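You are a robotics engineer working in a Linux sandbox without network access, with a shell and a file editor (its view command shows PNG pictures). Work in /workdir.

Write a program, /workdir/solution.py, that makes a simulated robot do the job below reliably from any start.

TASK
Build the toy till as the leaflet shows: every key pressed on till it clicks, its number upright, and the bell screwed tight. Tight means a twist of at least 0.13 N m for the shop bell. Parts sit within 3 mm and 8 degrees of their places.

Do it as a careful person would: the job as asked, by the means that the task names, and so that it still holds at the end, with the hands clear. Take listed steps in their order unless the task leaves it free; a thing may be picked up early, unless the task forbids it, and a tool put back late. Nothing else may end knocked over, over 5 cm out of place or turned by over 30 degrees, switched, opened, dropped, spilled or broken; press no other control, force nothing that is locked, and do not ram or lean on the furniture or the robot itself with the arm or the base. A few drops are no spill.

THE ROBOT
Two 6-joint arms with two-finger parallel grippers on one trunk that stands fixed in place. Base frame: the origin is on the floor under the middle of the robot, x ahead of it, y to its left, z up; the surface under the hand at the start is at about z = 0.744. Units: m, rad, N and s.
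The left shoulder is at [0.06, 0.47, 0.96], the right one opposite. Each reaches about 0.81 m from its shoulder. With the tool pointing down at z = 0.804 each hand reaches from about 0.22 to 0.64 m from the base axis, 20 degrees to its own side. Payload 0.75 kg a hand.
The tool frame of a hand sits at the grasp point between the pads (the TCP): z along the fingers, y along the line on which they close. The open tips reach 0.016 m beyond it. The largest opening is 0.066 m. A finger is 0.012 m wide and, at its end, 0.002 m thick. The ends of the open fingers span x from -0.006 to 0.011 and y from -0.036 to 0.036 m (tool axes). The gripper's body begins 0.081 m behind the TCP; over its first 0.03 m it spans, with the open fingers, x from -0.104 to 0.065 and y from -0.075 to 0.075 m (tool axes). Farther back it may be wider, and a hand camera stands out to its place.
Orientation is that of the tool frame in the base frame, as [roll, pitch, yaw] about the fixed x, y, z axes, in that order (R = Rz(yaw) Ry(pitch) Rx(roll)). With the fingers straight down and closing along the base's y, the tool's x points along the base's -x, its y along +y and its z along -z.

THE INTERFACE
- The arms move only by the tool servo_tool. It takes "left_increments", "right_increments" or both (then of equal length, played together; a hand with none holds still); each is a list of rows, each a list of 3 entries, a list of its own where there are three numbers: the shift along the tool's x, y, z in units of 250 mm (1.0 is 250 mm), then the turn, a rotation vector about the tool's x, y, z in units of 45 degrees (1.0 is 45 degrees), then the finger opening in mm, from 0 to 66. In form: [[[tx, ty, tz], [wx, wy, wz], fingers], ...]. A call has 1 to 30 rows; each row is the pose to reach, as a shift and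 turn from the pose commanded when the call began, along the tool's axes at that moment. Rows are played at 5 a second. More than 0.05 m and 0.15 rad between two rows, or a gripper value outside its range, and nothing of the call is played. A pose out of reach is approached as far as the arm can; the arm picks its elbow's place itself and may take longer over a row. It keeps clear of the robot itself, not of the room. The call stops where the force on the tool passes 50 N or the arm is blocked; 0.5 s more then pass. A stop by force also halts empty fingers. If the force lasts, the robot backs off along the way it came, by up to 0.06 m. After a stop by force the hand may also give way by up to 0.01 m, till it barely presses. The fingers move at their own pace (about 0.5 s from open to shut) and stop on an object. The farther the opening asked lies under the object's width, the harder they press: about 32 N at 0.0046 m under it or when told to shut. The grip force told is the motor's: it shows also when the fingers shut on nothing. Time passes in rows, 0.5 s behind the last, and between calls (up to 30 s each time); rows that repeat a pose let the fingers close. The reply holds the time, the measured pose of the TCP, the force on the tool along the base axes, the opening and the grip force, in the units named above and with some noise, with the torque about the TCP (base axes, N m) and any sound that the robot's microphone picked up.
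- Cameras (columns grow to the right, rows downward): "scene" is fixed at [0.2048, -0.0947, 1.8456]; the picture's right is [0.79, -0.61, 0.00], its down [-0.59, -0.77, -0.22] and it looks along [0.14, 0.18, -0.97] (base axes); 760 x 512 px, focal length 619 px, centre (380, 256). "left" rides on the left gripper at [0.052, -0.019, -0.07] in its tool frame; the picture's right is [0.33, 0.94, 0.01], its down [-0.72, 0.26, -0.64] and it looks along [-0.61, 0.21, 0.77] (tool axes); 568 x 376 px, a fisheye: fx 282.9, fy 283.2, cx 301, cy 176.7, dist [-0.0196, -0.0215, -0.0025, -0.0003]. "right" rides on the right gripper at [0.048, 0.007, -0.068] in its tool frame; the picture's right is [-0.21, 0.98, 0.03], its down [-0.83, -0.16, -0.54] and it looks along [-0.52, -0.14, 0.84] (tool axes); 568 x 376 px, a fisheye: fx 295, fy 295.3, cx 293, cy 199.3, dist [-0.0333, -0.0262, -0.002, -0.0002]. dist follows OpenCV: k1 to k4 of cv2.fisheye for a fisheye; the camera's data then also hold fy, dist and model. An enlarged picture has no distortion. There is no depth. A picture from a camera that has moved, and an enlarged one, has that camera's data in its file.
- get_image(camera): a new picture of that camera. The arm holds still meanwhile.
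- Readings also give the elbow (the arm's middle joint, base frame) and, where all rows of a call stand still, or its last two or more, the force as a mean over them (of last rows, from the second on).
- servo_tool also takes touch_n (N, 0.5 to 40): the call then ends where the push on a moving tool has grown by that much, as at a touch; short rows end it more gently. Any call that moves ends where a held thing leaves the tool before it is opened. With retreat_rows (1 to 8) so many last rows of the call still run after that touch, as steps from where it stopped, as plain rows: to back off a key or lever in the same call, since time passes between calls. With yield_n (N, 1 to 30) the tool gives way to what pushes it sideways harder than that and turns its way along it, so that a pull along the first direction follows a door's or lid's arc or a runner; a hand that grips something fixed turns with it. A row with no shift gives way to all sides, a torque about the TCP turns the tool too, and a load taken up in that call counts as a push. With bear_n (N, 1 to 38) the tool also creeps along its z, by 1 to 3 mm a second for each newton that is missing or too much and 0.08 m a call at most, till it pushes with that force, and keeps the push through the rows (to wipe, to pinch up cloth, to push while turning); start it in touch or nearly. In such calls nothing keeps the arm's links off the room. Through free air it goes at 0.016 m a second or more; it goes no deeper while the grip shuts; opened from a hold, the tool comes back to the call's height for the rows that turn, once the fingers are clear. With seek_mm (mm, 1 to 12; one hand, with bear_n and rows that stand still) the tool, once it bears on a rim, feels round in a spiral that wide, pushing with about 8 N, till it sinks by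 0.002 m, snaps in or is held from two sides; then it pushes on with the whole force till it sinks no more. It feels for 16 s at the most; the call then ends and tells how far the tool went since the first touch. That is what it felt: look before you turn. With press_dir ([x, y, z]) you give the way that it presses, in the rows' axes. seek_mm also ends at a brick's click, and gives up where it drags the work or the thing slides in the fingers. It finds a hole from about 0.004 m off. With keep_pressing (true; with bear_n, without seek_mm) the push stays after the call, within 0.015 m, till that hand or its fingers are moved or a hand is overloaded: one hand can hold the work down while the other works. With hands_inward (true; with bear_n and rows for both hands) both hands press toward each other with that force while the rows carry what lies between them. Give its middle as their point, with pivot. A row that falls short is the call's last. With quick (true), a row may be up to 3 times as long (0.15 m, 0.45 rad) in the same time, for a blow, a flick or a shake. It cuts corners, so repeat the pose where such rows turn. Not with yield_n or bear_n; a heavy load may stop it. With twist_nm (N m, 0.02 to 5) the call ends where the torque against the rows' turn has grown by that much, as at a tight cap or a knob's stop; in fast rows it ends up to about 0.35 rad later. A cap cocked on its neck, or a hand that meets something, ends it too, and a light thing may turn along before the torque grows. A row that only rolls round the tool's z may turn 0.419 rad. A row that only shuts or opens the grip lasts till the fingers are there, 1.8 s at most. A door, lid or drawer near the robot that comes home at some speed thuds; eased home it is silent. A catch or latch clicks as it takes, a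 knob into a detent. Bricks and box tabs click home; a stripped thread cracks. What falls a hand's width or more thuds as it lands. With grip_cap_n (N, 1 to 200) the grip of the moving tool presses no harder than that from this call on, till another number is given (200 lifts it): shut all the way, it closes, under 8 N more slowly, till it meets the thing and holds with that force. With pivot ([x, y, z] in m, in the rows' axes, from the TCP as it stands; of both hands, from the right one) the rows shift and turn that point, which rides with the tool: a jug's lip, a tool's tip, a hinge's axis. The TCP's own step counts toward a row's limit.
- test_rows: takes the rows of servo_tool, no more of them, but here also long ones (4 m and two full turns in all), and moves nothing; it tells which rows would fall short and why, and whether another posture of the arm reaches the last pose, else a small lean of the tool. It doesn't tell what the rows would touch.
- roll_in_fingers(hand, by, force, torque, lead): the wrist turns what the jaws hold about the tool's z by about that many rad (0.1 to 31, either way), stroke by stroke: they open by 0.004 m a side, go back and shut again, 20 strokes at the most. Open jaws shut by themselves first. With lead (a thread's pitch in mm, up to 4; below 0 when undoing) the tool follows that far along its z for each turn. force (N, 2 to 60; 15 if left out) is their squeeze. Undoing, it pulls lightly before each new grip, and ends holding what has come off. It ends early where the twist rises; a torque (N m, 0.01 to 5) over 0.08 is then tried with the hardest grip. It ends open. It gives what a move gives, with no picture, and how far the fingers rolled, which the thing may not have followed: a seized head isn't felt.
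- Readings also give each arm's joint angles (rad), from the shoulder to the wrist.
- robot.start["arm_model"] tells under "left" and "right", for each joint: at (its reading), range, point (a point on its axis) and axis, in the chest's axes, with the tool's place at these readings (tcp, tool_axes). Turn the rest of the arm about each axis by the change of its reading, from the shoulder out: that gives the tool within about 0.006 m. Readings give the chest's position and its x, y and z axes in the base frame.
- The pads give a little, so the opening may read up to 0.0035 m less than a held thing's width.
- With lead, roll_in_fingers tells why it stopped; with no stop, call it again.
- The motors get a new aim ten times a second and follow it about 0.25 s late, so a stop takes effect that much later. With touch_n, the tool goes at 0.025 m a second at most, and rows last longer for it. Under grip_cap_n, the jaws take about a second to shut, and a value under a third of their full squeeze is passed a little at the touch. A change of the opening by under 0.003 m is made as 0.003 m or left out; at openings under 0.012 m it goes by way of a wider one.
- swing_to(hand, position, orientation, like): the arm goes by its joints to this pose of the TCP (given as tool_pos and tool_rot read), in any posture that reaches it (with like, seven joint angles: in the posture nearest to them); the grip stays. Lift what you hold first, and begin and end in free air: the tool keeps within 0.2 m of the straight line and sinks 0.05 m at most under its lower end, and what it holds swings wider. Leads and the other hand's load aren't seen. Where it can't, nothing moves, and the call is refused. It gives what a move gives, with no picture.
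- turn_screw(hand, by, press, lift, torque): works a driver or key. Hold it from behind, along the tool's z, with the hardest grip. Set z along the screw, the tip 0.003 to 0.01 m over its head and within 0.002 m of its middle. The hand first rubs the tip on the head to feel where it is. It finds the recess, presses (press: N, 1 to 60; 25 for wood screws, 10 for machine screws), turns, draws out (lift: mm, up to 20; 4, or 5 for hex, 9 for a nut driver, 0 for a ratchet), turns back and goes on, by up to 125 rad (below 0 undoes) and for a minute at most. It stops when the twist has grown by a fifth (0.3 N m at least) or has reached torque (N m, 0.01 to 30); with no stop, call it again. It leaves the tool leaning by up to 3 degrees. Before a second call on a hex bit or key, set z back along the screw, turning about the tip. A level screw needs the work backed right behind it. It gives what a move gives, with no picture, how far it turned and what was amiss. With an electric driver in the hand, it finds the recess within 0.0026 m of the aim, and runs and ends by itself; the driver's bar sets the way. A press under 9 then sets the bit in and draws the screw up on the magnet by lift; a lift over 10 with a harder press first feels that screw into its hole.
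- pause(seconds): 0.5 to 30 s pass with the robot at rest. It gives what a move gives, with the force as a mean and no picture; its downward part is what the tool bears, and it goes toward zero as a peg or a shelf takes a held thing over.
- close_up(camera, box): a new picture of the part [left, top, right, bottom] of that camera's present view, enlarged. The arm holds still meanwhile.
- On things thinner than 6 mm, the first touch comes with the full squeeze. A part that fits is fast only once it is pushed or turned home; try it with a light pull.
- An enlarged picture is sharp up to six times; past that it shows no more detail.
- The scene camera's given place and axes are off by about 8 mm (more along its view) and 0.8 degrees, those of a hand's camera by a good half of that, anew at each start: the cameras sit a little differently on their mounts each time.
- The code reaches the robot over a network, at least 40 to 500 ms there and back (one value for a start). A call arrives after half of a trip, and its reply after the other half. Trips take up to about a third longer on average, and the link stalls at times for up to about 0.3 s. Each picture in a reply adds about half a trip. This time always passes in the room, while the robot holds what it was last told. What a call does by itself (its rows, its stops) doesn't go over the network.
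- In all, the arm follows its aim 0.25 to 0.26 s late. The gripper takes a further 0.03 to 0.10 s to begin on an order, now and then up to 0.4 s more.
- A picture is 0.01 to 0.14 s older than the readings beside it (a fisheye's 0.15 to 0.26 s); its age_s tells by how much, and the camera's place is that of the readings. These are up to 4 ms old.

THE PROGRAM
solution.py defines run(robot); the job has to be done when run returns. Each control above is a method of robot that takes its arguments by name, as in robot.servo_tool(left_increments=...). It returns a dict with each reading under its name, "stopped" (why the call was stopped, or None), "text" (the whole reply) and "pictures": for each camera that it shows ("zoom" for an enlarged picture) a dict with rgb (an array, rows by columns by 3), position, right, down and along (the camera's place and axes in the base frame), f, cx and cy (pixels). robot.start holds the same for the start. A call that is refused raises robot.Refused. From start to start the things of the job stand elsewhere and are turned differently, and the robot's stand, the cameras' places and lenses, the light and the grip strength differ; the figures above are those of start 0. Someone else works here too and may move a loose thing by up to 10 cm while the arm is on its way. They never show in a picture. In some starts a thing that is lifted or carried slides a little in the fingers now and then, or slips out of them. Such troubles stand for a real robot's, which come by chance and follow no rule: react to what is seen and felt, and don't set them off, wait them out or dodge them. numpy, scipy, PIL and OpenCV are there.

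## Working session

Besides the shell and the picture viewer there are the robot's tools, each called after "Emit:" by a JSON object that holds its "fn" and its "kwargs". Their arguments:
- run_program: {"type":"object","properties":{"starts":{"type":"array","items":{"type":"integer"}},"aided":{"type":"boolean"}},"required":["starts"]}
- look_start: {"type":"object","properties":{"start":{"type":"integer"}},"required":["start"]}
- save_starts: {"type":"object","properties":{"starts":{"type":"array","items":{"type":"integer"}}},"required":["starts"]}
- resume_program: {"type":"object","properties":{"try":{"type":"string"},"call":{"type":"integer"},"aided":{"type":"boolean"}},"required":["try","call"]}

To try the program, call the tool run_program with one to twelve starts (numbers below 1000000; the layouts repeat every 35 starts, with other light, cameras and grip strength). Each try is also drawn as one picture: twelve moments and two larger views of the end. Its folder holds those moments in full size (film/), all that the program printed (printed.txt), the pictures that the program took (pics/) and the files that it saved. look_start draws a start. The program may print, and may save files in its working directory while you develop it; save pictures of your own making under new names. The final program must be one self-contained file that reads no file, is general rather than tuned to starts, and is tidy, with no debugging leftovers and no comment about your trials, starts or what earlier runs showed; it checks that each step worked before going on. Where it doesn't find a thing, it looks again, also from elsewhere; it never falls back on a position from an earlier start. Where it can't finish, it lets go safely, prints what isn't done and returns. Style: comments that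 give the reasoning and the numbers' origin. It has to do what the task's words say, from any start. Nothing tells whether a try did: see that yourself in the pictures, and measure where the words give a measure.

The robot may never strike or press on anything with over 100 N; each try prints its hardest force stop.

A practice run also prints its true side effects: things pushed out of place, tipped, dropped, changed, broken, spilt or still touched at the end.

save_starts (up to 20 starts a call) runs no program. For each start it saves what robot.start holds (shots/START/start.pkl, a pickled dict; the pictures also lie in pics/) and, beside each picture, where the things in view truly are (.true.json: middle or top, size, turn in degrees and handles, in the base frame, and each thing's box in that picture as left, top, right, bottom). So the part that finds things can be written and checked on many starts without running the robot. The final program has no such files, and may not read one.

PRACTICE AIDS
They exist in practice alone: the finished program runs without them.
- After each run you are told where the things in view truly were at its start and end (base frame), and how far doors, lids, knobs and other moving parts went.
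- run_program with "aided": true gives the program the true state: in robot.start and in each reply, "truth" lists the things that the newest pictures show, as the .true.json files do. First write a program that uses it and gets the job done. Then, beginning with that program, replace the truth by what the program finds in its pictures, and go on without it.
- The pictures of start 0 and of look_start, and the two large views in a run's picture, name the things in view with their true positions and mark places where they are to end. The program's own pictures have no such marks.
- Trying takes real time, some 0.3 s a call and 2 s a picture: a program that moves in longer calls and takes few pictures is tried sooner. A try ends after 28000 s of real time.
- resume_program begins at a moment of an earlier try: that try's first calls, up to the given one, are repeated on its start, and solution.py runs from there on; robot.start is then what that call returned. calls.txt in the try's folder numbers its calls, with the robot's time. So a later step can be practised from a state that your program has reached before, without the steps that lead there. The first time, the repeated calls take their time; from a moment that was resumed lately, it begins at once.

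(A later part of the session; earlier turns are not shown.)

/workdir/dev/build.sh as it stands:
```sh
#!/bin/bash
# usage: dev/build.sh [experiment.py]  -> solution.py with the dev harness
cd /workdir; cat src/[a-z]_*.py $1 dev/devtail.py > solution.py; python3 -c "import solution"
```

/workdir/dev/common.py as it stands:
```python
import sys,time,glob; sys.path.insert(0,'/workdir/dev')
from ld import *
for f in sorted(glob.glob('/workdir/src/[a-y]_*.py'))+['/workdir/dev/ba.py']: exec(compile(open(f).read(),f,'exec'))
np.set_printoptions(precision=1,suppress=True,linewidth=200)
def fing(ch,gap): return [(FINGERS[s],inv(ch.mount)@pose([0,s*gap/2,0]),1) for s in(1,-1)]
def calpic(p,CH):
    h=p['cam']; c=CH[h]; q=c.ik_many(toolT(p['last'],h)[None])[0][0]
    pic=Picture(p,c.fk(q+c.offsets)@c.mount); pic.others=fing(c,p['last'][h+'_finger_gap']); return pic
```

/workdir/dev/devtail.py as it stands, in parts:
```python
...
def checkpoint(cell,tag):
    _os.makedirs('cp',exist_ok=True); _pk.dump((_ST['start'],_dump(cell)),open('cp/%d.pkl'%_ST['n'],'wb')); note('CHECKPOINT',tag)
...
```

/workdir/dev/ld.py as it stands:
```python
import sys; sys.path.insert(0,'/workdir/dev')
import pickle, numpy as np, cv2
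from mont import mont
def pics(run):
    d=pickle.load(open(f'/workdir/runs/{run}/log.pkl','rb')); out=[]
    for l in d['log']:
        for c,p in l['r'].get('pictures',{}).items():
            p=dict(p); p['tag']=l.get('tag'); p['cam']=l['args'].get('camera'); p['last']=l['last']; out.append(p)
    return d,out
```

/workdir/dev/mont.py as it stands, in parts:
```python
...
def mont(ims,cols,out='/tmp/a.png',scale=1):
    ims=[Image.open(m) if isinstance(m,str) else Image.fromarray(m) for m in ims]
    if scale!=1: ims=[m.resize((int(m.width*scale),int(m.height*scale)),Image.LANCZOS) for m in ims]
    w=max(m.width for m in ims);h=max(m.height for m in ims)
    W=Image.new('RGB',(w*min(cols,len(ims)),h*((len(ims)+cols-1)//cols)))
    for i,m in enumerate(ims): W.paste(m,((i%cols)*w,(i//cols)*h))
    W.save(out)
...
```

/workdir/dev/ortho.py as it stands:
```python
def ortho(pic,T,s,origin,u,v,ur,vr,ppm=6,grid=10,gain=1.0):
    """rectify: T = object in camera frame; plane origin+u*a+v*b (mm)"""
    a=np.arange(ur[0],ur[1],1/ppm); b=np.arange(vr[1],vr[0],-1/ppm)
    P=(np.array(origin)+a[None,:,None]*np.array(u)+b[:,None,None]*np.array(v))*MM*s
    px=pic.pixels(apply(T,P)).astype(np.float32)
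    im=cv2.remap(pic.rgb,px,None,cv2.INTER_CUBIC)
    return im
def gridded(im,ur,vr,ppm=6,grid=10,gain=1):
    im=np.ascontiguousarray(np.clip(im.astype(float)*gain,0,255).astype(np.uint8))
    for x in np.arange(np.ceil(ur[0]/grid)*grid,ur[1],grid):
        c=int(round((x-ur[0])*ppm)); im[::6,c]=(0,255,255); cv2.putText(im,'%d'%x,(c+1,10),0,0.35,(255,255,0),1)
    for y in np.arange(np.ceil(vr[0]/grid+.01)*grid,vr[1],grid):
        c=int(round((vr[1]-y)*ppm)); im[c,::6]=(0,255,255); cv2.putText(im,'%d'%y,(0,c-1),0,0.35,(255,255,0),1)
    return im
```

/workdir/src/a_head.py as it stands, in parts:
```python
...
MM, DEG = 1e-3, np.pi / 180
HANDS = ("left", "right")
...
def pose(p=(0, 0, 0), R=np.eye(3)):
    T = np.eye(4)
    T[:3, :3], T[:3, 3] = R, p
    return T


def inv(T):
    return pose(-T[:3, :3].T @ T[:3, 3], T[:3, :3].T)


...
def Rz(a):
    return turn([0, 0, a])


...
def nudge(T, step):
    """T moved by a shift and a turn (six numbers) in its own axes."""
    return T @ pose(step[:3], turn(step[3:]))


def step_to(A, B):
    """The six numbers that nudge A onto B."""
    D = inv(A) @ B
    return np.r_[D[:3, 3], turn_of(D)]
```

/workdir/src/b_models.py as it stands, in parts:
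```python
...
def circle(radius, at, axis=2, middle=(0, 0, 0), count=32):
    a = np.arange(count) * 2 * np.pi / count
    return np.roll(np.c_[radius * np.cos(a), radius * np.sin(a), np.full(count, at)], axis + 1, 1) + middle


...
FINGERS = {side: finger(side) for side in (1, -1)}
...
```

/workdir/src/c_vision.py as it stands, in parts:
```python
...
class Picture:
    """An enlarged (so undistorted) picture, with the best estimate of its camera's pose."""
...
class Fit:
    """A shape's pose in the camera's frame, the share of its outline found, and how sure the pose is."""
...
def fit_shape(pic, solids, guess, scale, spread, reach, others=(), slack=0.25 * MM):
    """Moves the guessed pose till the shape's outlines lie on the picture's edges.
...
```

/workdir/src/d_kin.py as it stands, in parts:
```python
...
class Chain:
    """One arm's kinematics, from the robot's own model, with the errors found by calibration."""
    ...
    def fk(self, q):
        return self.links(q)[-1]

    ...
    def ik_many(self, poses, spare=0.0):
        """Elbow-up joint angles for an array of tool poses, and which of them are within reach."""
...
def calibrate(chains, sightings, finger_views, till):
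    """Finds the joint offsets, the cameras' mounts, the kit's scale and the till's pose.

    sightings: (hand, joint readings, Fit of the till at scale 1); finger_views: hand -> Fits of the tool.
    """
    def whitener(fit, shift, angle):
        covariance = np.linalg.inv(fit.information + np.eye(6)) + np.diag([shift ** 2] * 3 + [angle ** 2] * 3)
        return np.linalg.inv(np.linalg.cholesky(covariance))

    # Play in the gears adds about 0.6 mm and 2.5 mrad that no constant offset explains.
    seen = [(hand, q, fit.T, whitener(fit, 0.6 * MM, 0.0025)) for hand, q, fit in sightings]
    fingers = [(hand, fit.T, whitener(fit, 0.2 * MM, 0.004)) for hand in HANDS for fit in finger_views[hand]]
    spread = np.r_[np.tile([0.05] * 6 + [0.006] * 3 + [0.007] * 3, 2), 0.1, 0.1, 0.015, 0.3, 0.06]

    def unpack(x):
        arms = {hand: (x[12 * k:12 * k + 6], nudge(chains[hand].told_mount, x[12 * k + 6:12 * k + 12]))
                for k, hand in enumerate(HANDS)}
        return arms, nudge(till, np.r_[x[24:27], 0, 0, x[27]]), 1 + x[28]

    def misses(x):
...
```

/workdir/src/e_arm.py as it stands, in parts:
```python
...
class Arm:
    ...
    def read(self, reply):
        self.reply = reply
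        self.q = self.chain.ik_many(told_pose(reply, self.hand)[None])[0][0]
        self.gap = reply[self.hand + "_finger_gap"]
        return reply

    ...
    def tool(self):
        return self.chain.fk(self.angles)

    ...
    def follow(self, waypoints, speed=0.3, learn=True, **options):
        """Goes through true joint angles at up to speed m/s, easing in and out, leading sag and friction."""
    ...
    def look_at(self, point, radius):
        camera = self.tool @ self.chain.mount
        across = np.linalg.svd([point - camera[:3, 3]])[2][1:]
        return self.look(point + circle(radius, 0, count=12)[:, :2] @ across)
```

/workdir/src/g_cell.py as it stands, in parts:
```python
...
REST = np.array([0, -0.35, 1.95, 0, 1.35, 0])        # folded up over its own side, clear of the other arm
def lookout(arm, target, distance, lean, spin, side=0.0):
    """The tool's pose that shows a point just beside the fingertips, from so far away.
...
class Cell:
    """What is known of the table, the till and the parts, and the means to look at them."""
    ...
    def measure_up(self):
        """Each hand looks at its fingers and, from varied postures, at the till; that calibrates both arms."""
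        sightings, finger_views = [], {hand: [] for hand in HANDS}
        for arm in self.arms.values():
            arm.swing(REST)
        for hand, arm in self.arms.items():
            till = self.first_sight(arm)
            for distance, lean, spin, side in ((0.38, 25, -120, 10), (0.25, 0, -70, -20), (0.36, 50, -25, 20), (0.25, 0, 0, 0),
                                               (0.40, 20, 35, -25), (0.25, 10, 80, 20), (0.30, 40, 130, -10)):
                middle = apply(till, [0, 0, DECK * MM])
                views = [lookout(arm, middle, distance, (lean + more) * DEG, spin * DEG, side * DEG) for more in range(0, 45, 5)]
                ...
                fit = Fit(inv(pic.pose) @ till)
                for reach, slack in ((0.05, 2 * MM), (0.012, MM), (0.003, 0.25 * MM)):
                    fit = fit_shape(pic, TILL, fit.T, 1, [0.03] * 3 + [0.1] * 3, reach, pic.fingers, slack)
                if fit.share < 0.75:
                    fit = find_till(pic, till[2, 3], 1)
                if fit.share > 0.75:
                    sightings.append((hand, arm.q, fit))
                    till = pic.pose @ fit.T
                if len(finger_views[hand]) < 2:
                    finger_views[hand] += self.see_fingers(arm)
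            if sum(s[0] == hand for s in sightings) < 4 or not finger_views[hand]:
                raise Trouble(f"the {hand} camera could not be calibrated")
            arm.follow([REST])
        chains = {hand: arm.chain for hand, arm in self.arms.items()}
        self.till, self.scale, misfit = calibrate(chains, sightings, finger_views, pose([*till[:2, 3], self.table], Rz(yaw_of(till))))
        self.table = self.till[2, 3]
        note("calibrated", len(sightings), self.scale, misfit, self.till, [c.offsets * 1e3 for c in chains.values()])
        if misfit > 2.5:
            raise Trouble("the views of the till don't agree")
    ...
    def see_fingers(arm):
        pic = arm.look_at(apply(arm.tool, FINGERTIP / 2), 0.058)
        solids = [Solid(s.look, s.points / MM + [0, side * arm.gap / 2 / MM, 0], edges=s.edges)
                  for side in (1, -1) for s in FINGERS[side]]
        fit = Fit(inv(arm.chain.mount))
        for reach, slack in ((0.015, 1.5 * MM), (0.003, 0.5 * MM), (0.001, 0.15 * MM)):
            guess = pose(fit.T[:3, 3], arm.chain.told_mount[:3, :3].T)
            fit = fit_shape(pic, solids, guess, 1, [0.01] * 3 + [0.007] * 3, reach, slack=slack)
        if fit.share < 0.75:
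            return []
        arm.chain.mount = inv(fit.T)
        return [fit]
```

View /tmp/a.png

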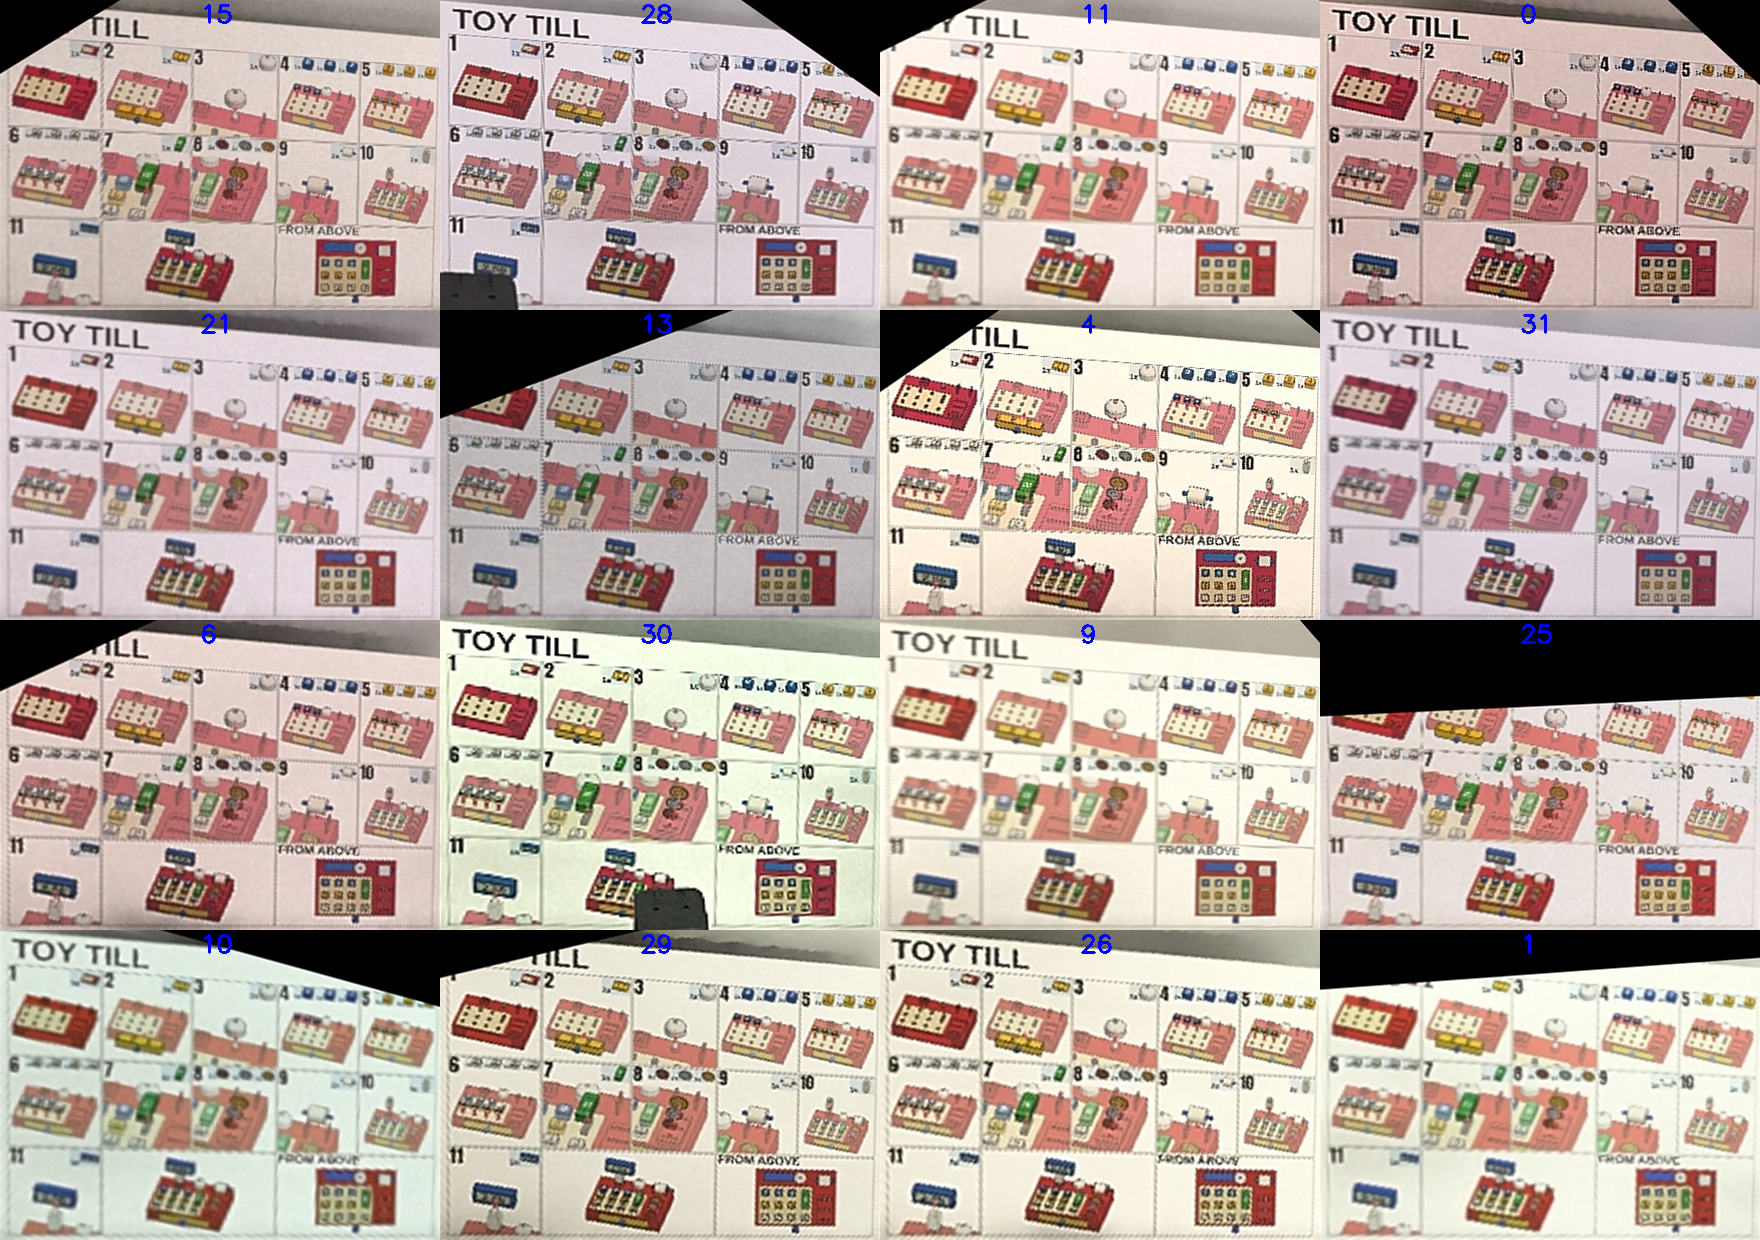

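```bash
cd /workdir; export OMP_NUM_THREADS=1; cat >> dev/common.py <<'E'
exec(open('/workdir/dev/ortho.py').read())
def note(*a): pass
def stream(path):
    out=[]
    with open(path,'rb') as f:
        while True:
            try: out.append(pickle.load(f))
            except EOFError: return out
def looks(run,lo=0,hi=10**9):
    out=[]
    for d in stream(f'/workdir/runs/{run}/looks.pkl'):
        if not lo<=d['n']<=hi: continue
        rgb=cv2.imdecode(d['png'],1) if d['file'] is None else np.ascontiguousarray(cv2.imread(f"/workdir/runs/{run}/pics/{d['file']}")[...,::-1])
        p=Picture(dict(rgb=rgb,f=d['f'],cx=d['centre'][0]+.5,cy=d['centre'][1]+.5),d['pose'],[(FINGERS[s],inv(d['mount'])@pose([0,s*d['gap']/2,0]),1) for s in(1,-1)])
        p.n,p.hand,p.q,p.gap,p.mount=d['n'],d['hand'],d['q'],d['gap'],d['mount']; out.append(p)
    return out
def start_of(run):
    st,d=pickle.load(open(sorted(glob.glob(f'/workdir/runs/{run}/cp/*.pkl'),key=lambda f:int(f.split('/')[-1][:-4]))[0],'rb'))
    for p in st['pictures'].values(): p['rgb']=np.zeros(p['shape'],np.uint8)
    return st,d[1]
E
cat > /tmp/t.py <<'E'
exec(open('/workdir/dev/common.py').read())
run='008_start23'; st,cp=start_of(run); L={p.n:p for p in looks(run,0,56)}
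F={f[0]:f for f in stream(f'/workdir/runs/{run}/fits.pkl')}
print(open(f'/workdir/runs/{run}/notes.txt').read()[:600])
for n,p in L.items():
    ch=Chain(st,p.hand); c=cp['arms'][p.hand][1]['chain'][1]; ch.offsets,ch.mount=c['offsets'],c['mount']
    f=F[n]; V=f[3].copy()
    if f[1]>6: V[:3,3]*=cp['scale']; print(n,p.hand,round(f[2],2),step_to(cp['till'],ch.fk(p.q+ch.offsets)@ch.mount@V)*1e3,p.q)
    else: print(n,'fing',round(f[2],2),step_to(np.eye(4),ch.mount@V)*1e3, step_to(ch.told_mount,ch.mount)*1e3)
E
python3 /tmp/t.py
```

```text
#56 60s calibrated 14 0.993 2.03 <480.4 -159.0 744.9 y-88.5 t0.0> [[-7.37 2.77 -0.535 19 -4.84 -38.3] [-4.99 2.53 -1.03 -2.12 12.8 -46.2]]
#56 60s CHECKPOINT cal
#56 60s tilt 0.000
#59 65s err [-2.51 0.753 -4.11 -10.2 -7.01 0.27]
#60 66s err [1.08 -0.005 -1.62 2.89 -1.52 3.37]
#61 68s err [-0.624 0.633 -2.11 -3.98 -5.78 1.3]
#63 69s till 0.967 <480.3 -159.2 744.5 y-88.5 t0.1> [0.228 -0.145 -0.477 1.17 1.72 -0.425] [8.5 4.9 -2] [0.024 -37.8 -0.406 4.08 -4.31 0.812] 21.8 0.1
#64 71s err [-0.466 1.15 -1.92 -4.1 -3.76 -4.63]
#66 72s till 0.971 <480.0 -159.8 744.5 y-88.5 t0.1> [0.861 -0.5 -0.408 0.
4 left 0.38 [ -16.6   30.6  -13.2  -71.5  -99.5 1555.2] [-0.8  0.3  1.1 -0.   1.5  0. ]
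7 left 0.99 [-0.6  0.7 -0.1  2.2  1.   1.4] [-1.1  0.5  1.   0.3  1.1  1.9]
8 fing 0.98 [-0.8  1.5  2.8  1.8  2.2  8.5] [-1.6 -1.9  9.8  8.2 -2.1  5. ]
10 left 0.95 [ 2.4 -0.2  0.9 -2.8 -5.8  1.3] [-0.7  0.8  1.  -0.7  0.9  1.9]
11 fing 0.87 [  1.1  -2.1  -3.7  -0.1   3.6 -14.7] [-1.6 -1.9  9.8  8.2 -2.1  5. ]
15 left 0.99 [ 0.7 -0.6  0.4 -1.4  0.  -2.8] [-1.4  0.3  1.8  1.2  0.7 -1. ]
18 left 0.98 [-0.7  0.8 -0.2 -0.5 -3.3 -1.2] [-1.   0.8  0.9 -0.   1.   0. ]
20 left 0.98 [-0.8 -0.7 -0.7 -2.  -6.2 -2.5] [-0.6  0.6  0.9 -0.6  1.4 -0. ]
23 left 0.98 [-0.8  0.1 -0.6  1.  -3.4 -3.5] [-1.3  0.8  1.   0.7  0.9 -2.1]
25 left 0.98 [-0.3 -0.1 -0.4  2.9 -6.3  1.1] [-0.9  0.5  1.3 -0.4  0.7 -1.9]
29 right 0.22 [ -28.9  -16.3   -2.6 -192.6  -13.2 1587.6] [ 0.8  0.3  1.1  0.   1.5 -0. ]
32 right 0.99 [-0.6  0.1  0.1  0.9  1.3 -0.9] [ 0.5 -0.1  1.7  0.3  1.1  1.8]
33 fing 0.99 [-0.1  0.   0.1 -3.5 -1.6 -1.7] [-1.   0.5 -1.6 -2.5  2.2  4.3]
36 right 0.98 [-0.1  0.3 -0.2  1.9 -1.1  0.9] [ 0.9  0.7  0.9 -0.3  1.6  1.5]
37 fing 0.97 [-0.   0.   0.  -3.5 -1.4 -1.9] [-1.   0.5 -1.6 -2.5  2.2  4.3]
42 right 0.98 [ 0.5 -0.5  0.5 -2.7  3.3 -1.3] [-0.1 -0.2  2.5  1.3  0.9 -1.4]
46 right 0.99 [ 1.3  0.6 -0.5 -1.9 -1.8  0.3] [ 0.6  0.6  1.  -0.   1.5 -0. ]
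48 right 0.99 [ 0.3 -0.4  0.3  0.1  0.1  2.2] [ 1.2  0.1  1.6 -0.6  1.5  0. ]
51 right 0.99 [-0.5 -0.3  0.2 -4.8  2.4  0.1] [ 0.4  0.5  1.3  0.4  1.3 -1.8]
54 right 0.99 [-0.3  0.2  0.3  3.9  0.4  3.8] [ 0.9 -0.1  2.2 -0.7  0.5 -1.5]
```

```bash
cd /workdir; export OMP_NUM_THREADS=1; cat > dev/show.py <<'E'
# usage: show.py RUN cols scale n1 n2 a-b ... : looks with their last fits per shape -> /tmp/a.png
exec(open('/workdir/dev/common.py').read())
run,cols,sc=sys.argv[1],int(sys.argv[2]),float(sys.argv[3]); want=[]
run=[r.split('/')[-1] for r in sorted(glob.glob('/workdir/runs/'+run.replace('_','_start')))][0]
for a in sys.argv[4:]: want+=list(range(int(a.split('-')[0]),int(a.split('-')[-1])+1))
try: F=stream(f'/workdir/runs/{run}/fits.pkl')
except FileNotFoundError: F=[]
out=[]
for p in looks(run,min(want),max(want)):
    if p.n not in want: continue
    im=p.rgb.copy(); G={}
    for f in F:
        if f[0]==p.n and (f[1] not in G or f[2]>=G[f[1]][2]-0.1): G[f[1]]=f
    for f in G.values():
        for u,k in zip(f[4].astype(float),f[5]): cv2.circle(im,(int(round(u[0]*8)),int(round(u[1]*8))),8,(0,255,0) if k else (255,0,255),-1,cv2.LINE_AA,3)
    im=np.ascontiguousarray(im[::-1,::-1]); cv2.putText(im,'#%d '%p.n+' '.join('%.2f'%f[2] for f in G.values()),(5,25),0,0.8,(255,255,0),2); out.append(im)
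mont(out,cols,scale=sc)
E
python3 dev/show.py 008_23 4 0.8 8 11 33 37
```

```text
(no output)
```

View /tmp/a.png

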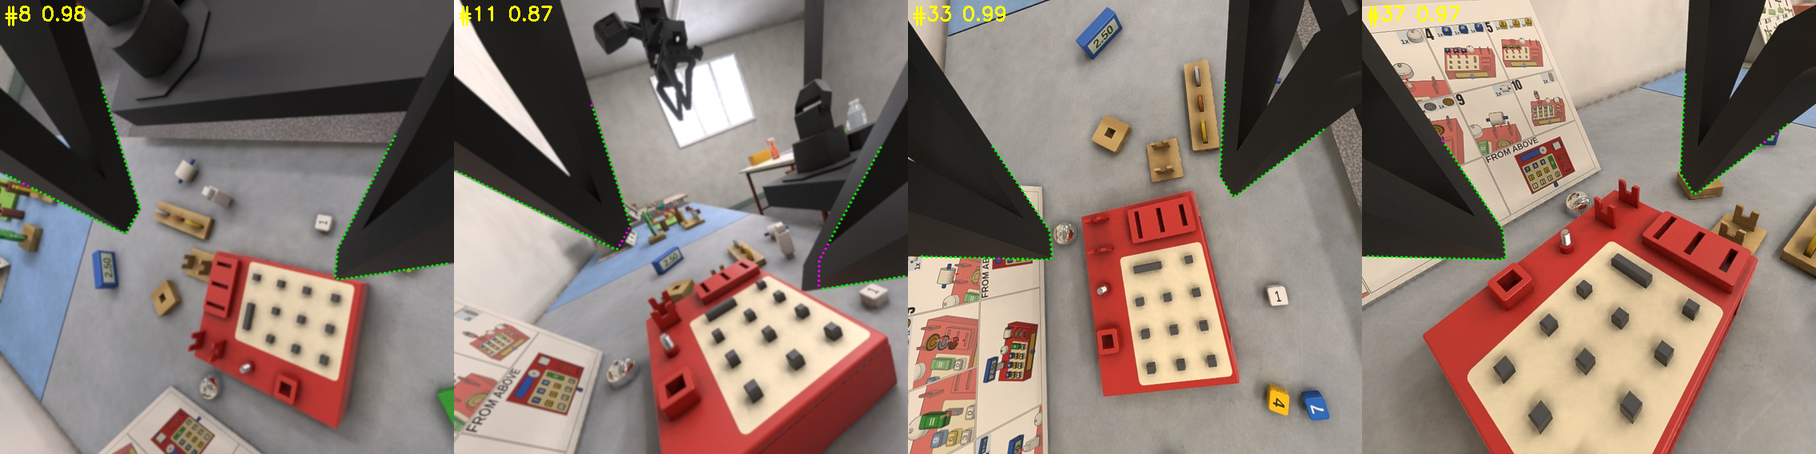

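```bash
cd /workdir; export OMP_NUM_THREADS=1; python3 - <<'E'
import re
p='src/g_cell.py'; s=open(p).read()
s=s.replace("sightings, finger_views = [], {hand: [] for hand in HANDS}","sightings, finger_views = [], {hand: Fit(None) for hand in HANDS}")
s=s.replace("""                if len(finger_views[hand]) < 2:
                    finger_views[hand] += self.see_fingers(arm)
            if sum(s[0] == hand for s in sightings) < 4 or not finger_views[hand]:""","""                if finger_views[hand].share < 0.97:
                    finger_views[hand] = max(finger_views[hand], self.see_fingers(arm), key=lambda f: f.share)
                    arm.chain.mount = inv(finger_views[hand].T)
            if sum(s[0] == hand for s in sightings) < 4 or finger_views[hand].share < 0.85:""")
i=s.index("        fit = Fit(inv(arm.chain.mount))\n")
s=s[:i]+"""        fits = []
        for depth in (-9 * MM, 0, 9 * MM):           # only the short tips tell the depth, so start from several
            fit = Fit(inv(nudge(arm.chain.told_mount, [0, 0, depth, 0, 0, 0])))
            for reach, slack in ((0.015, MM), (0.003, 0.4 * MM), (0.001, 0.15 * MM)):
                guess = pose(fit.T[:3, 3], arm.chain.told_mount[:3, :3].T)
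                fit = fit_shape(pic, solids, guess, 1, [0.01] * 3 + [0.007] * 3, reach, slack=slack)
            fits.append(fit)
        return max(fits, key=lambda f: f.share)
"""
s=s.replace("max(finger_views[hand], self.see_fingers(arm), key","max(self.see_fingers(arm), finger_views[hand], key")
open(p,'w').write(s)
p='src/d_kin.py'; s=open(p).read()
s=s.replace("finger_views: hand -> Fits of the tool.","finger_views: hand -> Fit of the tool.")
s=s.replace("for hand in HANDS for fit in finger_views[hand]]","for hand, fit in finger_views.items()]")
open(p,'w').write(s)
E
cat > /tmp/x.py <<'E'


def run(robot):
    cell = Cell(robot)
    cell.measure_up()
    checkpoint(cell,'cal')
    for hand, arm in cell.arms.items():
        side = np.sign(arm.chain.shoulder[1])
        for k,y in enumerate((0.53,0.32,0.11)):
            for x in (0.28,0.46,0.64)[::1-2*(k%2)]:
                target=np.array([x,y*side,cell.table])
                angles,ok=arm.chain.ik_many(np.array([lookout(arm,target,0.38,l*DEG,0) for l in range(-10,60,4)]),0.01)
                arm.follow([angles[ok][0]])
                arm.look_at(target,0.18)
        arm.follow([REST])
E
dev/build.sh /tmp/x.py
```

```text
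(no output)
```

Emit:
{"fn": "run_program", "kwargs": {"starts": [4,13,10,30]}}

```text
start 4: the program ran to its end; ended at 102 s after 90 calls; force stops 0; side effects: none; picture: runs/009_start4/film.png
truly, at the start (base frame, m): till body middle [0.564, -0.039, 0.778], turned 164.0 degrees; cash insert middle [0.587, 0.266, 0.756], turned -179.0 degrees; display post middle [0.653, -0.263, 0.772], turned -56.0 degrees; price display middle [0.365, -0.101, 0.759], turned -147.0 degrees; paper roll middle [0.592, -0.379, 0.755], turned 14.0 degrees; gold play coin middle [0.348, -0.289, 0.76], turned 122.0 degrees; silver play coin middle [0.398, -0.37, 0.758], turned 123.0 degrees; brown play coin middle [0.374, -0.33, 0.756], turned -57.0 degrees; number five key middle [0.406, 0.148, 0.746], turned 79.0 degrees; number seven key middle [0.63, 0.12, 0.746], turned 8.0 degrees; number two key middle [0.407, 0.321, 0.746], turned -28.0 degrees; number nine key middle [0.29, 0.031, 0.746], turned 111.0 degrees; number one key middle [0.467, 0.105, 0.746], turned -82.0 degrees; number zero key middle [0.354, 0.128, 0.746], turned 137.0 degrees; number eight key middle [0.398, 0.225, 0.746], turned 13.0 degrees; number three key middle [0.388, 0.27, 0.746], turned -32.0 degrees
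truly, at the end (base frame, m): till body middle [0.564, -0.039, 0.778], turned 164.0 degrees; cash insert middle [0.587, 0.266, 0.756], turned -179.0 degrees; display post middle [0.653, -0.263, 0.772], turned -56.0 degrees; price display middle [0.365, -0.101, 0.759], turned -147.0 degrees; paper roll middle [0.592, -0.379, 0.755], turned 14.0 degrees; gold play coin middle [0.348, -0.289, 0.76], turned 122.0 degrees; silver play coin middle [0.398, -0.37, 0.758], turned 123.0 degrees; brown play coin middle [0.374, -0.33, 0.756], turned -57.0 degrees; number five key middle [0.406, 0.148, 0.746], turned 79.0 degrees; number seven key middle [0.63, 0.12, 0.746], turned 8.0 degrees; number two key middle [0.407, 0.321, 0.746], turned -28.0 degrees; number nine key middle [0.29, 0.031, 0.746], turned 111.0 degrees; number one key middle [0.467, 0.105, 0.746], turned -82.0 degrees; number zero key middle [0.354, 0.128, 0.746], turned 137.0 degrees; number eight key middle [0.398, 0.225, 0.746], turned 13.0 degrees; number three key middle [0.388, 0.27, 0.746], turned -32.0 degrees
real 109 s, cpu 3 s

start 13: the program ran to its end; ended at 114 s after 92 calls; force stops 0; side effects: none; picture: runs/009_start13/film.png
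truly, at the start (base frame, m): till body middle [0.532, -0.012, 0.776], turned 98.0 degrees; cash insert middle [0.557, 0.322, 0.752], turned -65.0 degrees; display post middle [0.619, -0.271, 0.769], turned -12.0 degrees; price display middle [0.38, -0.153, 0.756], turned -38.0 degrees; paper roll middle [0.351, -0.017, 0.751], turned 26.0 degrees; gold play coin middle [0.331, -0.272, 0.756], turned 93.0 degrees; silver play coin middle [0.336, -0.373, 0.754], turned 93.0 degrees; brown play coin middle [0.334, -0.324, 0.752], turned 93.0 degrees; number five key middle [0.259, 0.219, 0.742], turned -158.0 degrees; number seven key middle [0.57, 0.166, 0.742], turned -130.0 degrees; number two key middle [0.306, 0.062, 0.742], turned 40.0 degrees; number nine key middle [0.401, 0.348, 0.742], turned 16.0 degrees; number one key middle [0.254, 0.376, 0.742], turned 138.0 degrees; number zero key middle [0.424, 0.223, 0.742], turned -72.0 degrees; number eight key middle [0.293, 0.242, 0.742], turned 93.0 degrees; number three key middle [0.353, 0.286, 0.742], turned -94.0 degrees
truly, at the end (base frame, m): till body middle [0.532, -0.012, 0.776], turned 98.0 degrees; cash insert middle [0.557, 0.322, 0.752], turned -65.0 degrees; display post middle [0.619, -0.271, 0.769], turned -12.0 degrees; price display middle [0.38, -0.153, 0.756], turned -38.0 degrees; paper roll middle [0.351, -0.017, 0.751], turned 26.0 degrees; gold play coin middle [0.331, -0.272, 0.756], turned 93.0 degrees; silver play coin middle [0.336, -0.373, 0.754], turned 93.0 degrees; brown play coin middle [0.334, -0.324, 0.752], turned 93.0 degrees; number five key middle [0.259, 0.219, 0.742], turned -158.0 degrees; number seven key middle [0.57, 0.166, 0.742], turned -130.0 degrees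; number two key middle [0.306, 0.062, 0.742], turned 40.0 degrees; number nine key middle [0.401, 0.348, 0.742], turned 16.0 degrees; number one key middle [0.254, 0.376, 0.742], turned 138.0 degrees; number zero key middle [0.424, 0.223, 0.742], turned -72.0 degrees; number eight key middle [0.293, 0.242, 0.742], turned 93.0 degrees; number three key middle [0.353, 0.286, 0.742], turned -94.0 degrees
real 122 s, cpu 3 s

start 10: the program ran to its end; ended at 96 s after 90 calls; force stops 0; side effects: none; picture: runs/009_start10/film.png
truly, at the start (base frame, m): till body middle [0.503, -0.028, 0.782], turned -98.0 degrees; cash insert middle [0.561, 0.382, 0.759], turned 179.0 degrees; display post middle [0.562, -0.427, 0.775], turned 77.0 degrees; price display middle [0.547, -0.326, 0.762], turned -90.0 degrees; paper roll middle [0.363, -0.199, 0.758], turned 59.0 degrees; gold play coin middle [0.447, -0.408, 0.763], turned 109.0 degrees; silver play coin middle [0.416, -0.317, 0.761], turned 109.0 degrees; brown play coin middle [0.432, -0.363, 0.759], turned 109.0 degrees; number five key middle [0.371, 0.174, 0.749], turned -80.0 degrees; number seven key middle [0.294, 0.268, 0.749], turned 107.0 degrees; number two key middle [0.3, 0.039, 0.749], turned -156.0 degrees; number nine key middle [0.351, -0.01, 0.749], turned -160.0 degrees; number one key middle [0.308, 0.425, 0.749], turned 26.0 degrees; number zero key middle [0.323, 0.138, 0.749], turned 89.0 degrees; number eight key middle [0.658, 0.085, 0.749], turned -166.0 degrees; number three key middle [0.339, -0.083, 0.749], turned -151.0 degrees
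truly, at the end (base frame, m): till body middle [0.503, -0.028, 0.782], turned -98.0 degrees; cash insert middle [0.561, 0.382, 0.759], turned 179.0 degrees; display post middle [0.562, -0.427, 0.775], turned 77.0 degrees; price display middle [0.547, -0.326, 0.762], turned -90.0 degrees; paper roll middle [0.363, -0.199, 0.758], turned 59.0 degrees; gold play coin middle [0.447, -0.408, 0.763], turned 109.0 degrees; silver play coin middle [0.416, -0.317, 0.761], turned 109.0 degrees; brown play coin middle [0.432, -0.363, 0.759], turned 109.0 degrees; number five key middle [0.371, 0.174, 0.749], turned -80.0 degrees; number seven key middle [0.294, 0.268, 0.749], turned 107.0 degrees; number two key middle [0.3, 0.039, 0.749], turned -156.0 degrees; number nine key middle [0.351, -0.01, 0.749], turned -160.0 degrees; number one key middle [0.308, 0.425, 0.749], turned 26.0 degrees; number zero key middle [0.323, 0.138, 0.749], turned 89.0 degrees; number eight key middle [0.658, 0.085, 0.749], turned -166.0 degrees; number three key middle [0.339, -0.083, 0.749], turned -151.0 degrees
real 109 s, cpu 3 s

start 30: the program ran to its end; ended at 97 s after 94 calls; force stops 0; side effects: none; picture: runs/009_start30/film.png
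truly, at the start (base frame, m): till body middle [0.424, -0.052, 0.786], turned -118.0 degrees; cash insert middle [0.471, 0.27, 0.765], turned -90.0 degrees; display post middle [0.453, -0.4, 0.78], turned 70.0 degrees; price display middle [0.439, -0.496, 0.768], turned -51.0 degrees; paper roll middle [0.276, -0.023, 0.764], turned 148.0 degrees; gold play coin middle [0.273, -0.342, 0.769], turned -100.0 degrees; silver play coin middle [0.288, -0.253, 0.767], turned -100.0 degrees; brown play coin middle [0.28, -0.299, 0.765], turned 80.0 degrees; number five key middle [0.266, 0.172, 0.756], turned 126.0 degrees; number seven key middle [0.346, 0.13, 0.756], turned 87.0 degrees; number two key middle [0.232, 0.147, 0.756], turned 28.0 degrees; number nine key middle [0.347, 0.241, 0.756], turned 109.0 degrees; number one key middle [0.627, 0.339, 0.756], turned 64.0 degrees; number zero key middle [0.41, 0.375, 0.756], turned 23.0 degrees; number eight key middle [0.675, 0.16, 0.756], turned 142.0 degrees; number three key middle [0.274, 0.112, 0.756], turned -68.0 degrees
truly, at the end (base frame, m): till body middle [0.424, -0.052, 0.786], turned -118.0 degrees; cash insert middle [0.471, 0.27, 0.765], turned -90.0 degrees; display post middle [0.453, -0.4, 0.78], turned 70.0 degrees; price display middle [0.439, -0.496, 0.768], turned -51.0 degrees; paper roll middle [0.276, -0.023, 0.764], turned 148.0 degrees; gold play coin middle [0.273, -0.342, 0.769], turned -100.0 degrees; silver play coin middle [0.288, -0.253, 0.767], turned -100.0 degrees; brown play coin middle [0.28, -0.299, 0.765], turned 80.0 degrees; number five key middle [0.266, 0.172, 0.756], turned 126.0 degrees; number seven key middle [0.346, 0.13, 0.756], turned 87.0 degrees; number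 two key middle [0.232, 0.147, 0.756], turned 28.0 degrees; number nine key middle [0.347, 0.241, 0.756], turned 109.0 degrees; number one key middle [0.627, 0.339, 0.756], turned 64.0 degrees; number zero key middle [0.41, 0.375, 0.756], turned 23.0 degrees; number eight key middle [0.675, 0.16, 0.756], turned 142.0 degrees; number three key middle [0.274, 0.112, 0.756], turned -68.0 degrees
real 108 s, cpu 3 s
```

```bash
cd /workdir; export OMP_NUM_THREADS=1; cat runs/009*/notes.txt | cut -c1-220; cat > /tmp/t.py <<'E'
exec(open('/workdir/dev/common.py').read())
out=[]
for r,ks in(('009_start4',(0,2,4,6,8,13,15)),('009_start13',(1,3,5,7,12,14,17)),('009_start10',(2,4,8,9,11,13,16)),('009_start30',(3,5,6,10,13,14,16))):
    L=looks(r)[-18:]; out+=[L[k].rgb[::-1,::-1] for k in ks]
mont(out,7,scale=0.48)
E
python3 /tmp/t.py
```

```text
#52 57s calibrated 14 1.03 0.72 <507.3 -24.7 741.5 y-97.9 t0.0> [[16.9 2.12 -4.21 -21.1 11.2 65.1] [-2.96 6.54 -10.8 27.1 -23.2 -27.8]]
#52 57s CHECKPOINT cal
#54 67s calibrated 14 1.07 0.959 <537.3 -11.7 733.4 y97.8 t0.0> [[7.75 -0.765 -0.337 -21.9 -20.1 -23.1] [0.293 3.05 -1.18 8.78 -31.6 9.75]]
#54 67s CHECKPOINT cal
#56 58s calibrated 14 0.954 0.771 <428.1 -46.3 748.2 y-117.6 t0.0> [[-8.39 2.56 1.56 52.8 -1.41 38.2] [-7.37 -2.58 4.32 56.7 -46.8 -87.2]]
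#56 58s CHECKPOINT cal
#52 60s calibrated 14 1.01 0.709 <569.0 -46.0 737.0 y163.5 t0.0> [[-7.69 6.32 -0.14 -8.13 -55.8 1.65] [-16.3 3.87 0.867 4.24 2.17 6.44]]
#52 60s CHECKPOINT cal
```

View /tmp/a.png

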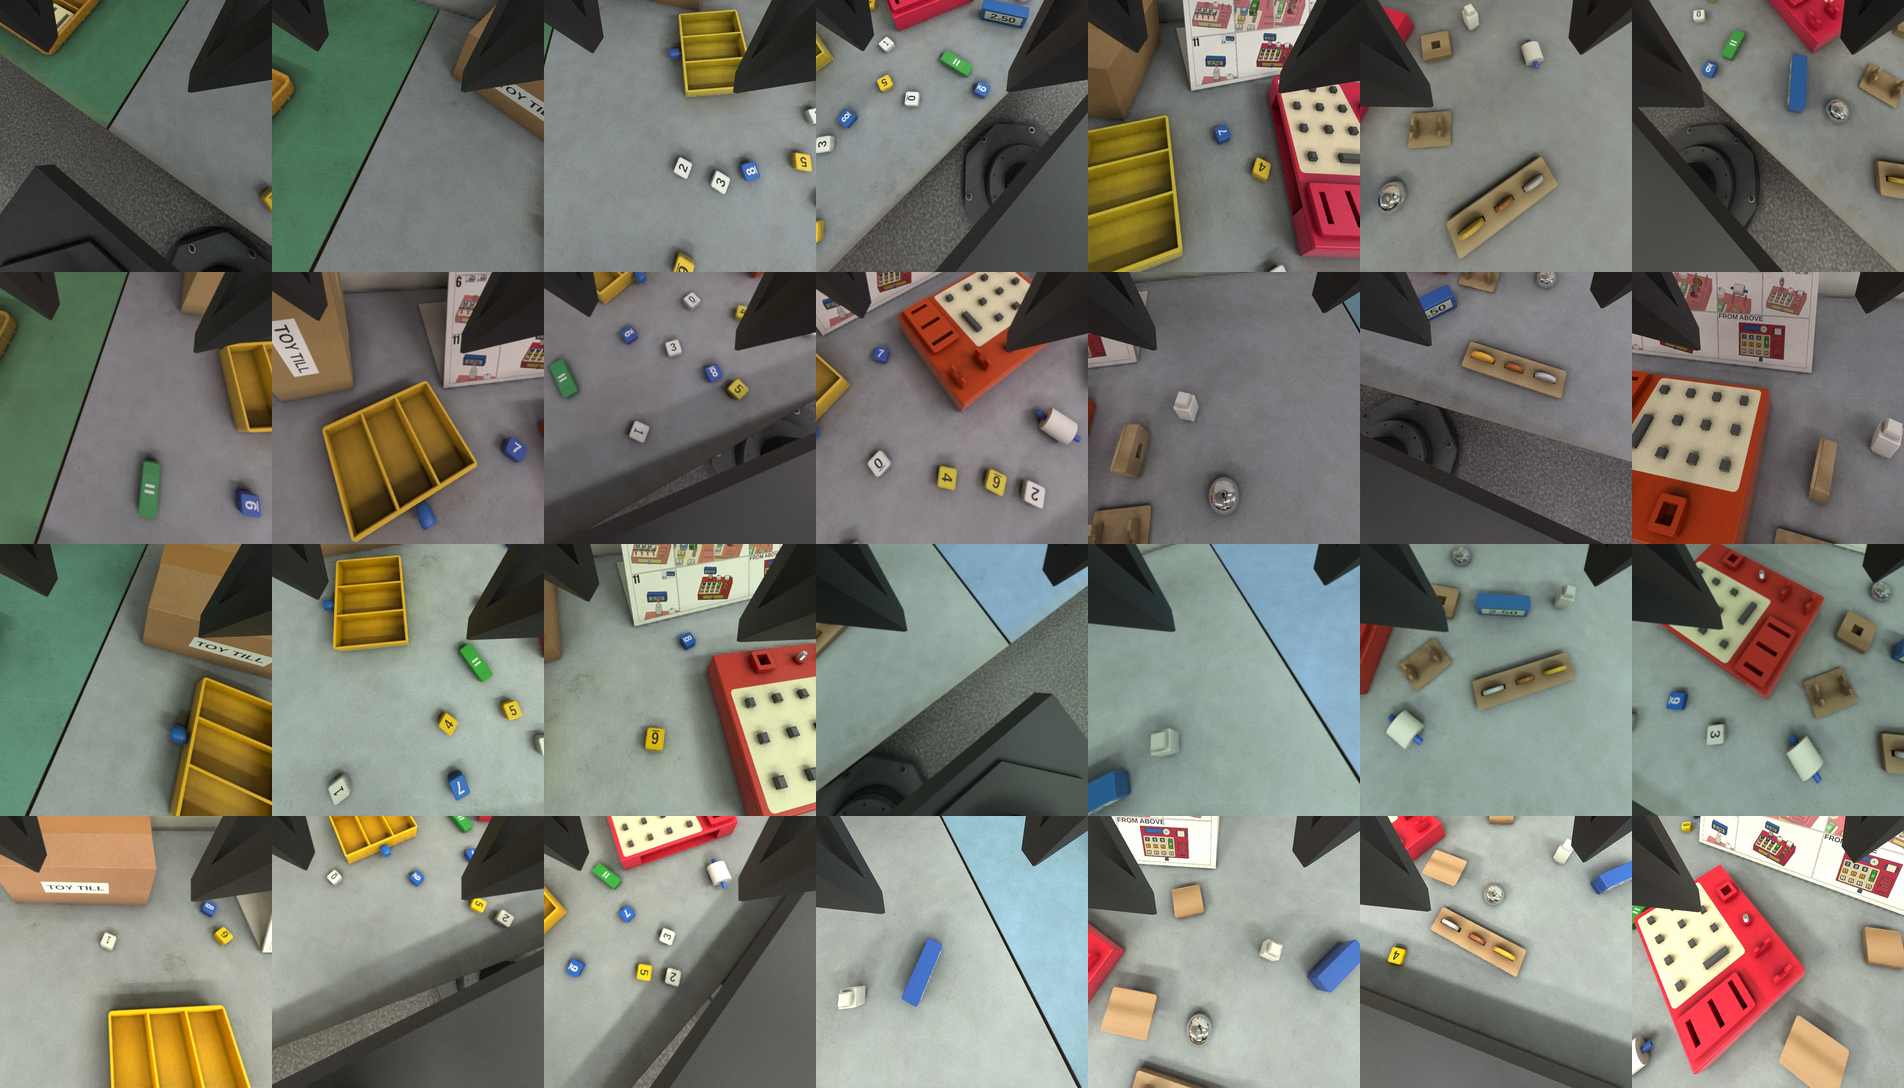

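```bash
cd /workdir; export OMP_NUM_THREADS=1
cat > /tmp/t.py <<'E'
exec(open('/workdir/dev/common.py').read())
import json
rows=[]
for s in range(35):
    T=json.load(open(glob.glob(f'/workdir/shots/{s}/pics/*scene.true.json')[0]))['things']
    for t in T:
        c=np.array(t['centre']); 
        if t['name']=='till body': c=c+Rz(t['yaw']*DEG)@[.026,-.004,0]
        d=np.hypot(c[0]-.06,abs(c[1])-.47); rows.append((d,s,t['name'],c[:2].round(3),t['yaw'],t['tilt']))
rows.sort(key=lambda r:-r[0])
for r in rows[:22]: print('%.3f'%r[0],r[1],r[2],list(map(float,r[3])),r[4])
print(sum(r[0]>.59 for r in rows),len(rows),'tilts',set(r[5] for r in rows))
for r in rows[-5:]: print('%.3f'%r[0],r[1],r[2],list(map(float,r[3])))
rows.sort(key=lambda r:r[3][0])
for r in rows[:8]: print('%.3f'%r[0],r[1],r[2],list(map(float,r[3])))
E
python3 /tmp/t.py
```

```text
0.712 9 display post [0.704, -0.167] -95.0
0.711 15 display post [0.685, 0.13] -42.0
0.711 10 number eight key [0.658, 0.085] -166.0
0.709 28 display post [0.673, 0.114] 133.0
0.705 29 cash insert [0.586, 0.0] 12.0
0.694 15 price display [0.746, -0.362] -41.0
0.689 5 till body [0.576, 0.014] -48.0
0.689 30 number eight key [0.675, 0.16] 142.0
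0.683 33 number five key [0.728, 0.328] -77.0
0.682 18 number five key [0.673, 0.171] 48.0
0.680 5 paper roll [0.723, -0.319] -23.0
0.680 2 number three key [0.575, 0.026] 3.0
0.676 19 till body [0.565, 0.021] -82.0
0.670 21 till body [0.577, 0.043] 84.0
0.669 17 number five key [0.588, 0.059] 92.0
0.669 4 number seven key [0.63, 0.12] 8.0
0.662 2 price display [0.717, -0.39] 54.0
0.661 20 number eight key [0.56, 0.038] -138.0
0.659 25 till body [0.54, -0.018] -74.0
0.659 17 number nine key [0.634, 0.147] 99.0
0.656 13 till body [0.532, 0.014] 98.0
0.655 14 till body [0.553, -0.039] -83.0
64 560 tilts {0}
0.211 3 brown play coin [0.27, -0.455]
0.208 3 gold play coin [0.265, -0.504]
0.197 14 number five key [0.248, 0.411]
0.187 33 number eight key [0.246, 0.491]
0.187 33 number seven key [0.244, 0.439]
0.365 22 display post [0.205, -0.135]
0.372 22 number three key [0.217, 0.133]
0.406 12 number zero key [0.229, -0.101]
0.321 12 display post [0.229, -0.197]
0.344 33 number one key [0.231, 0.172]
0.366 30 number two key [0.232, 0.147]
0.232 18 number one key [0.233, 0.316]
0.479 12 number one key [0.238, -0.025]
```

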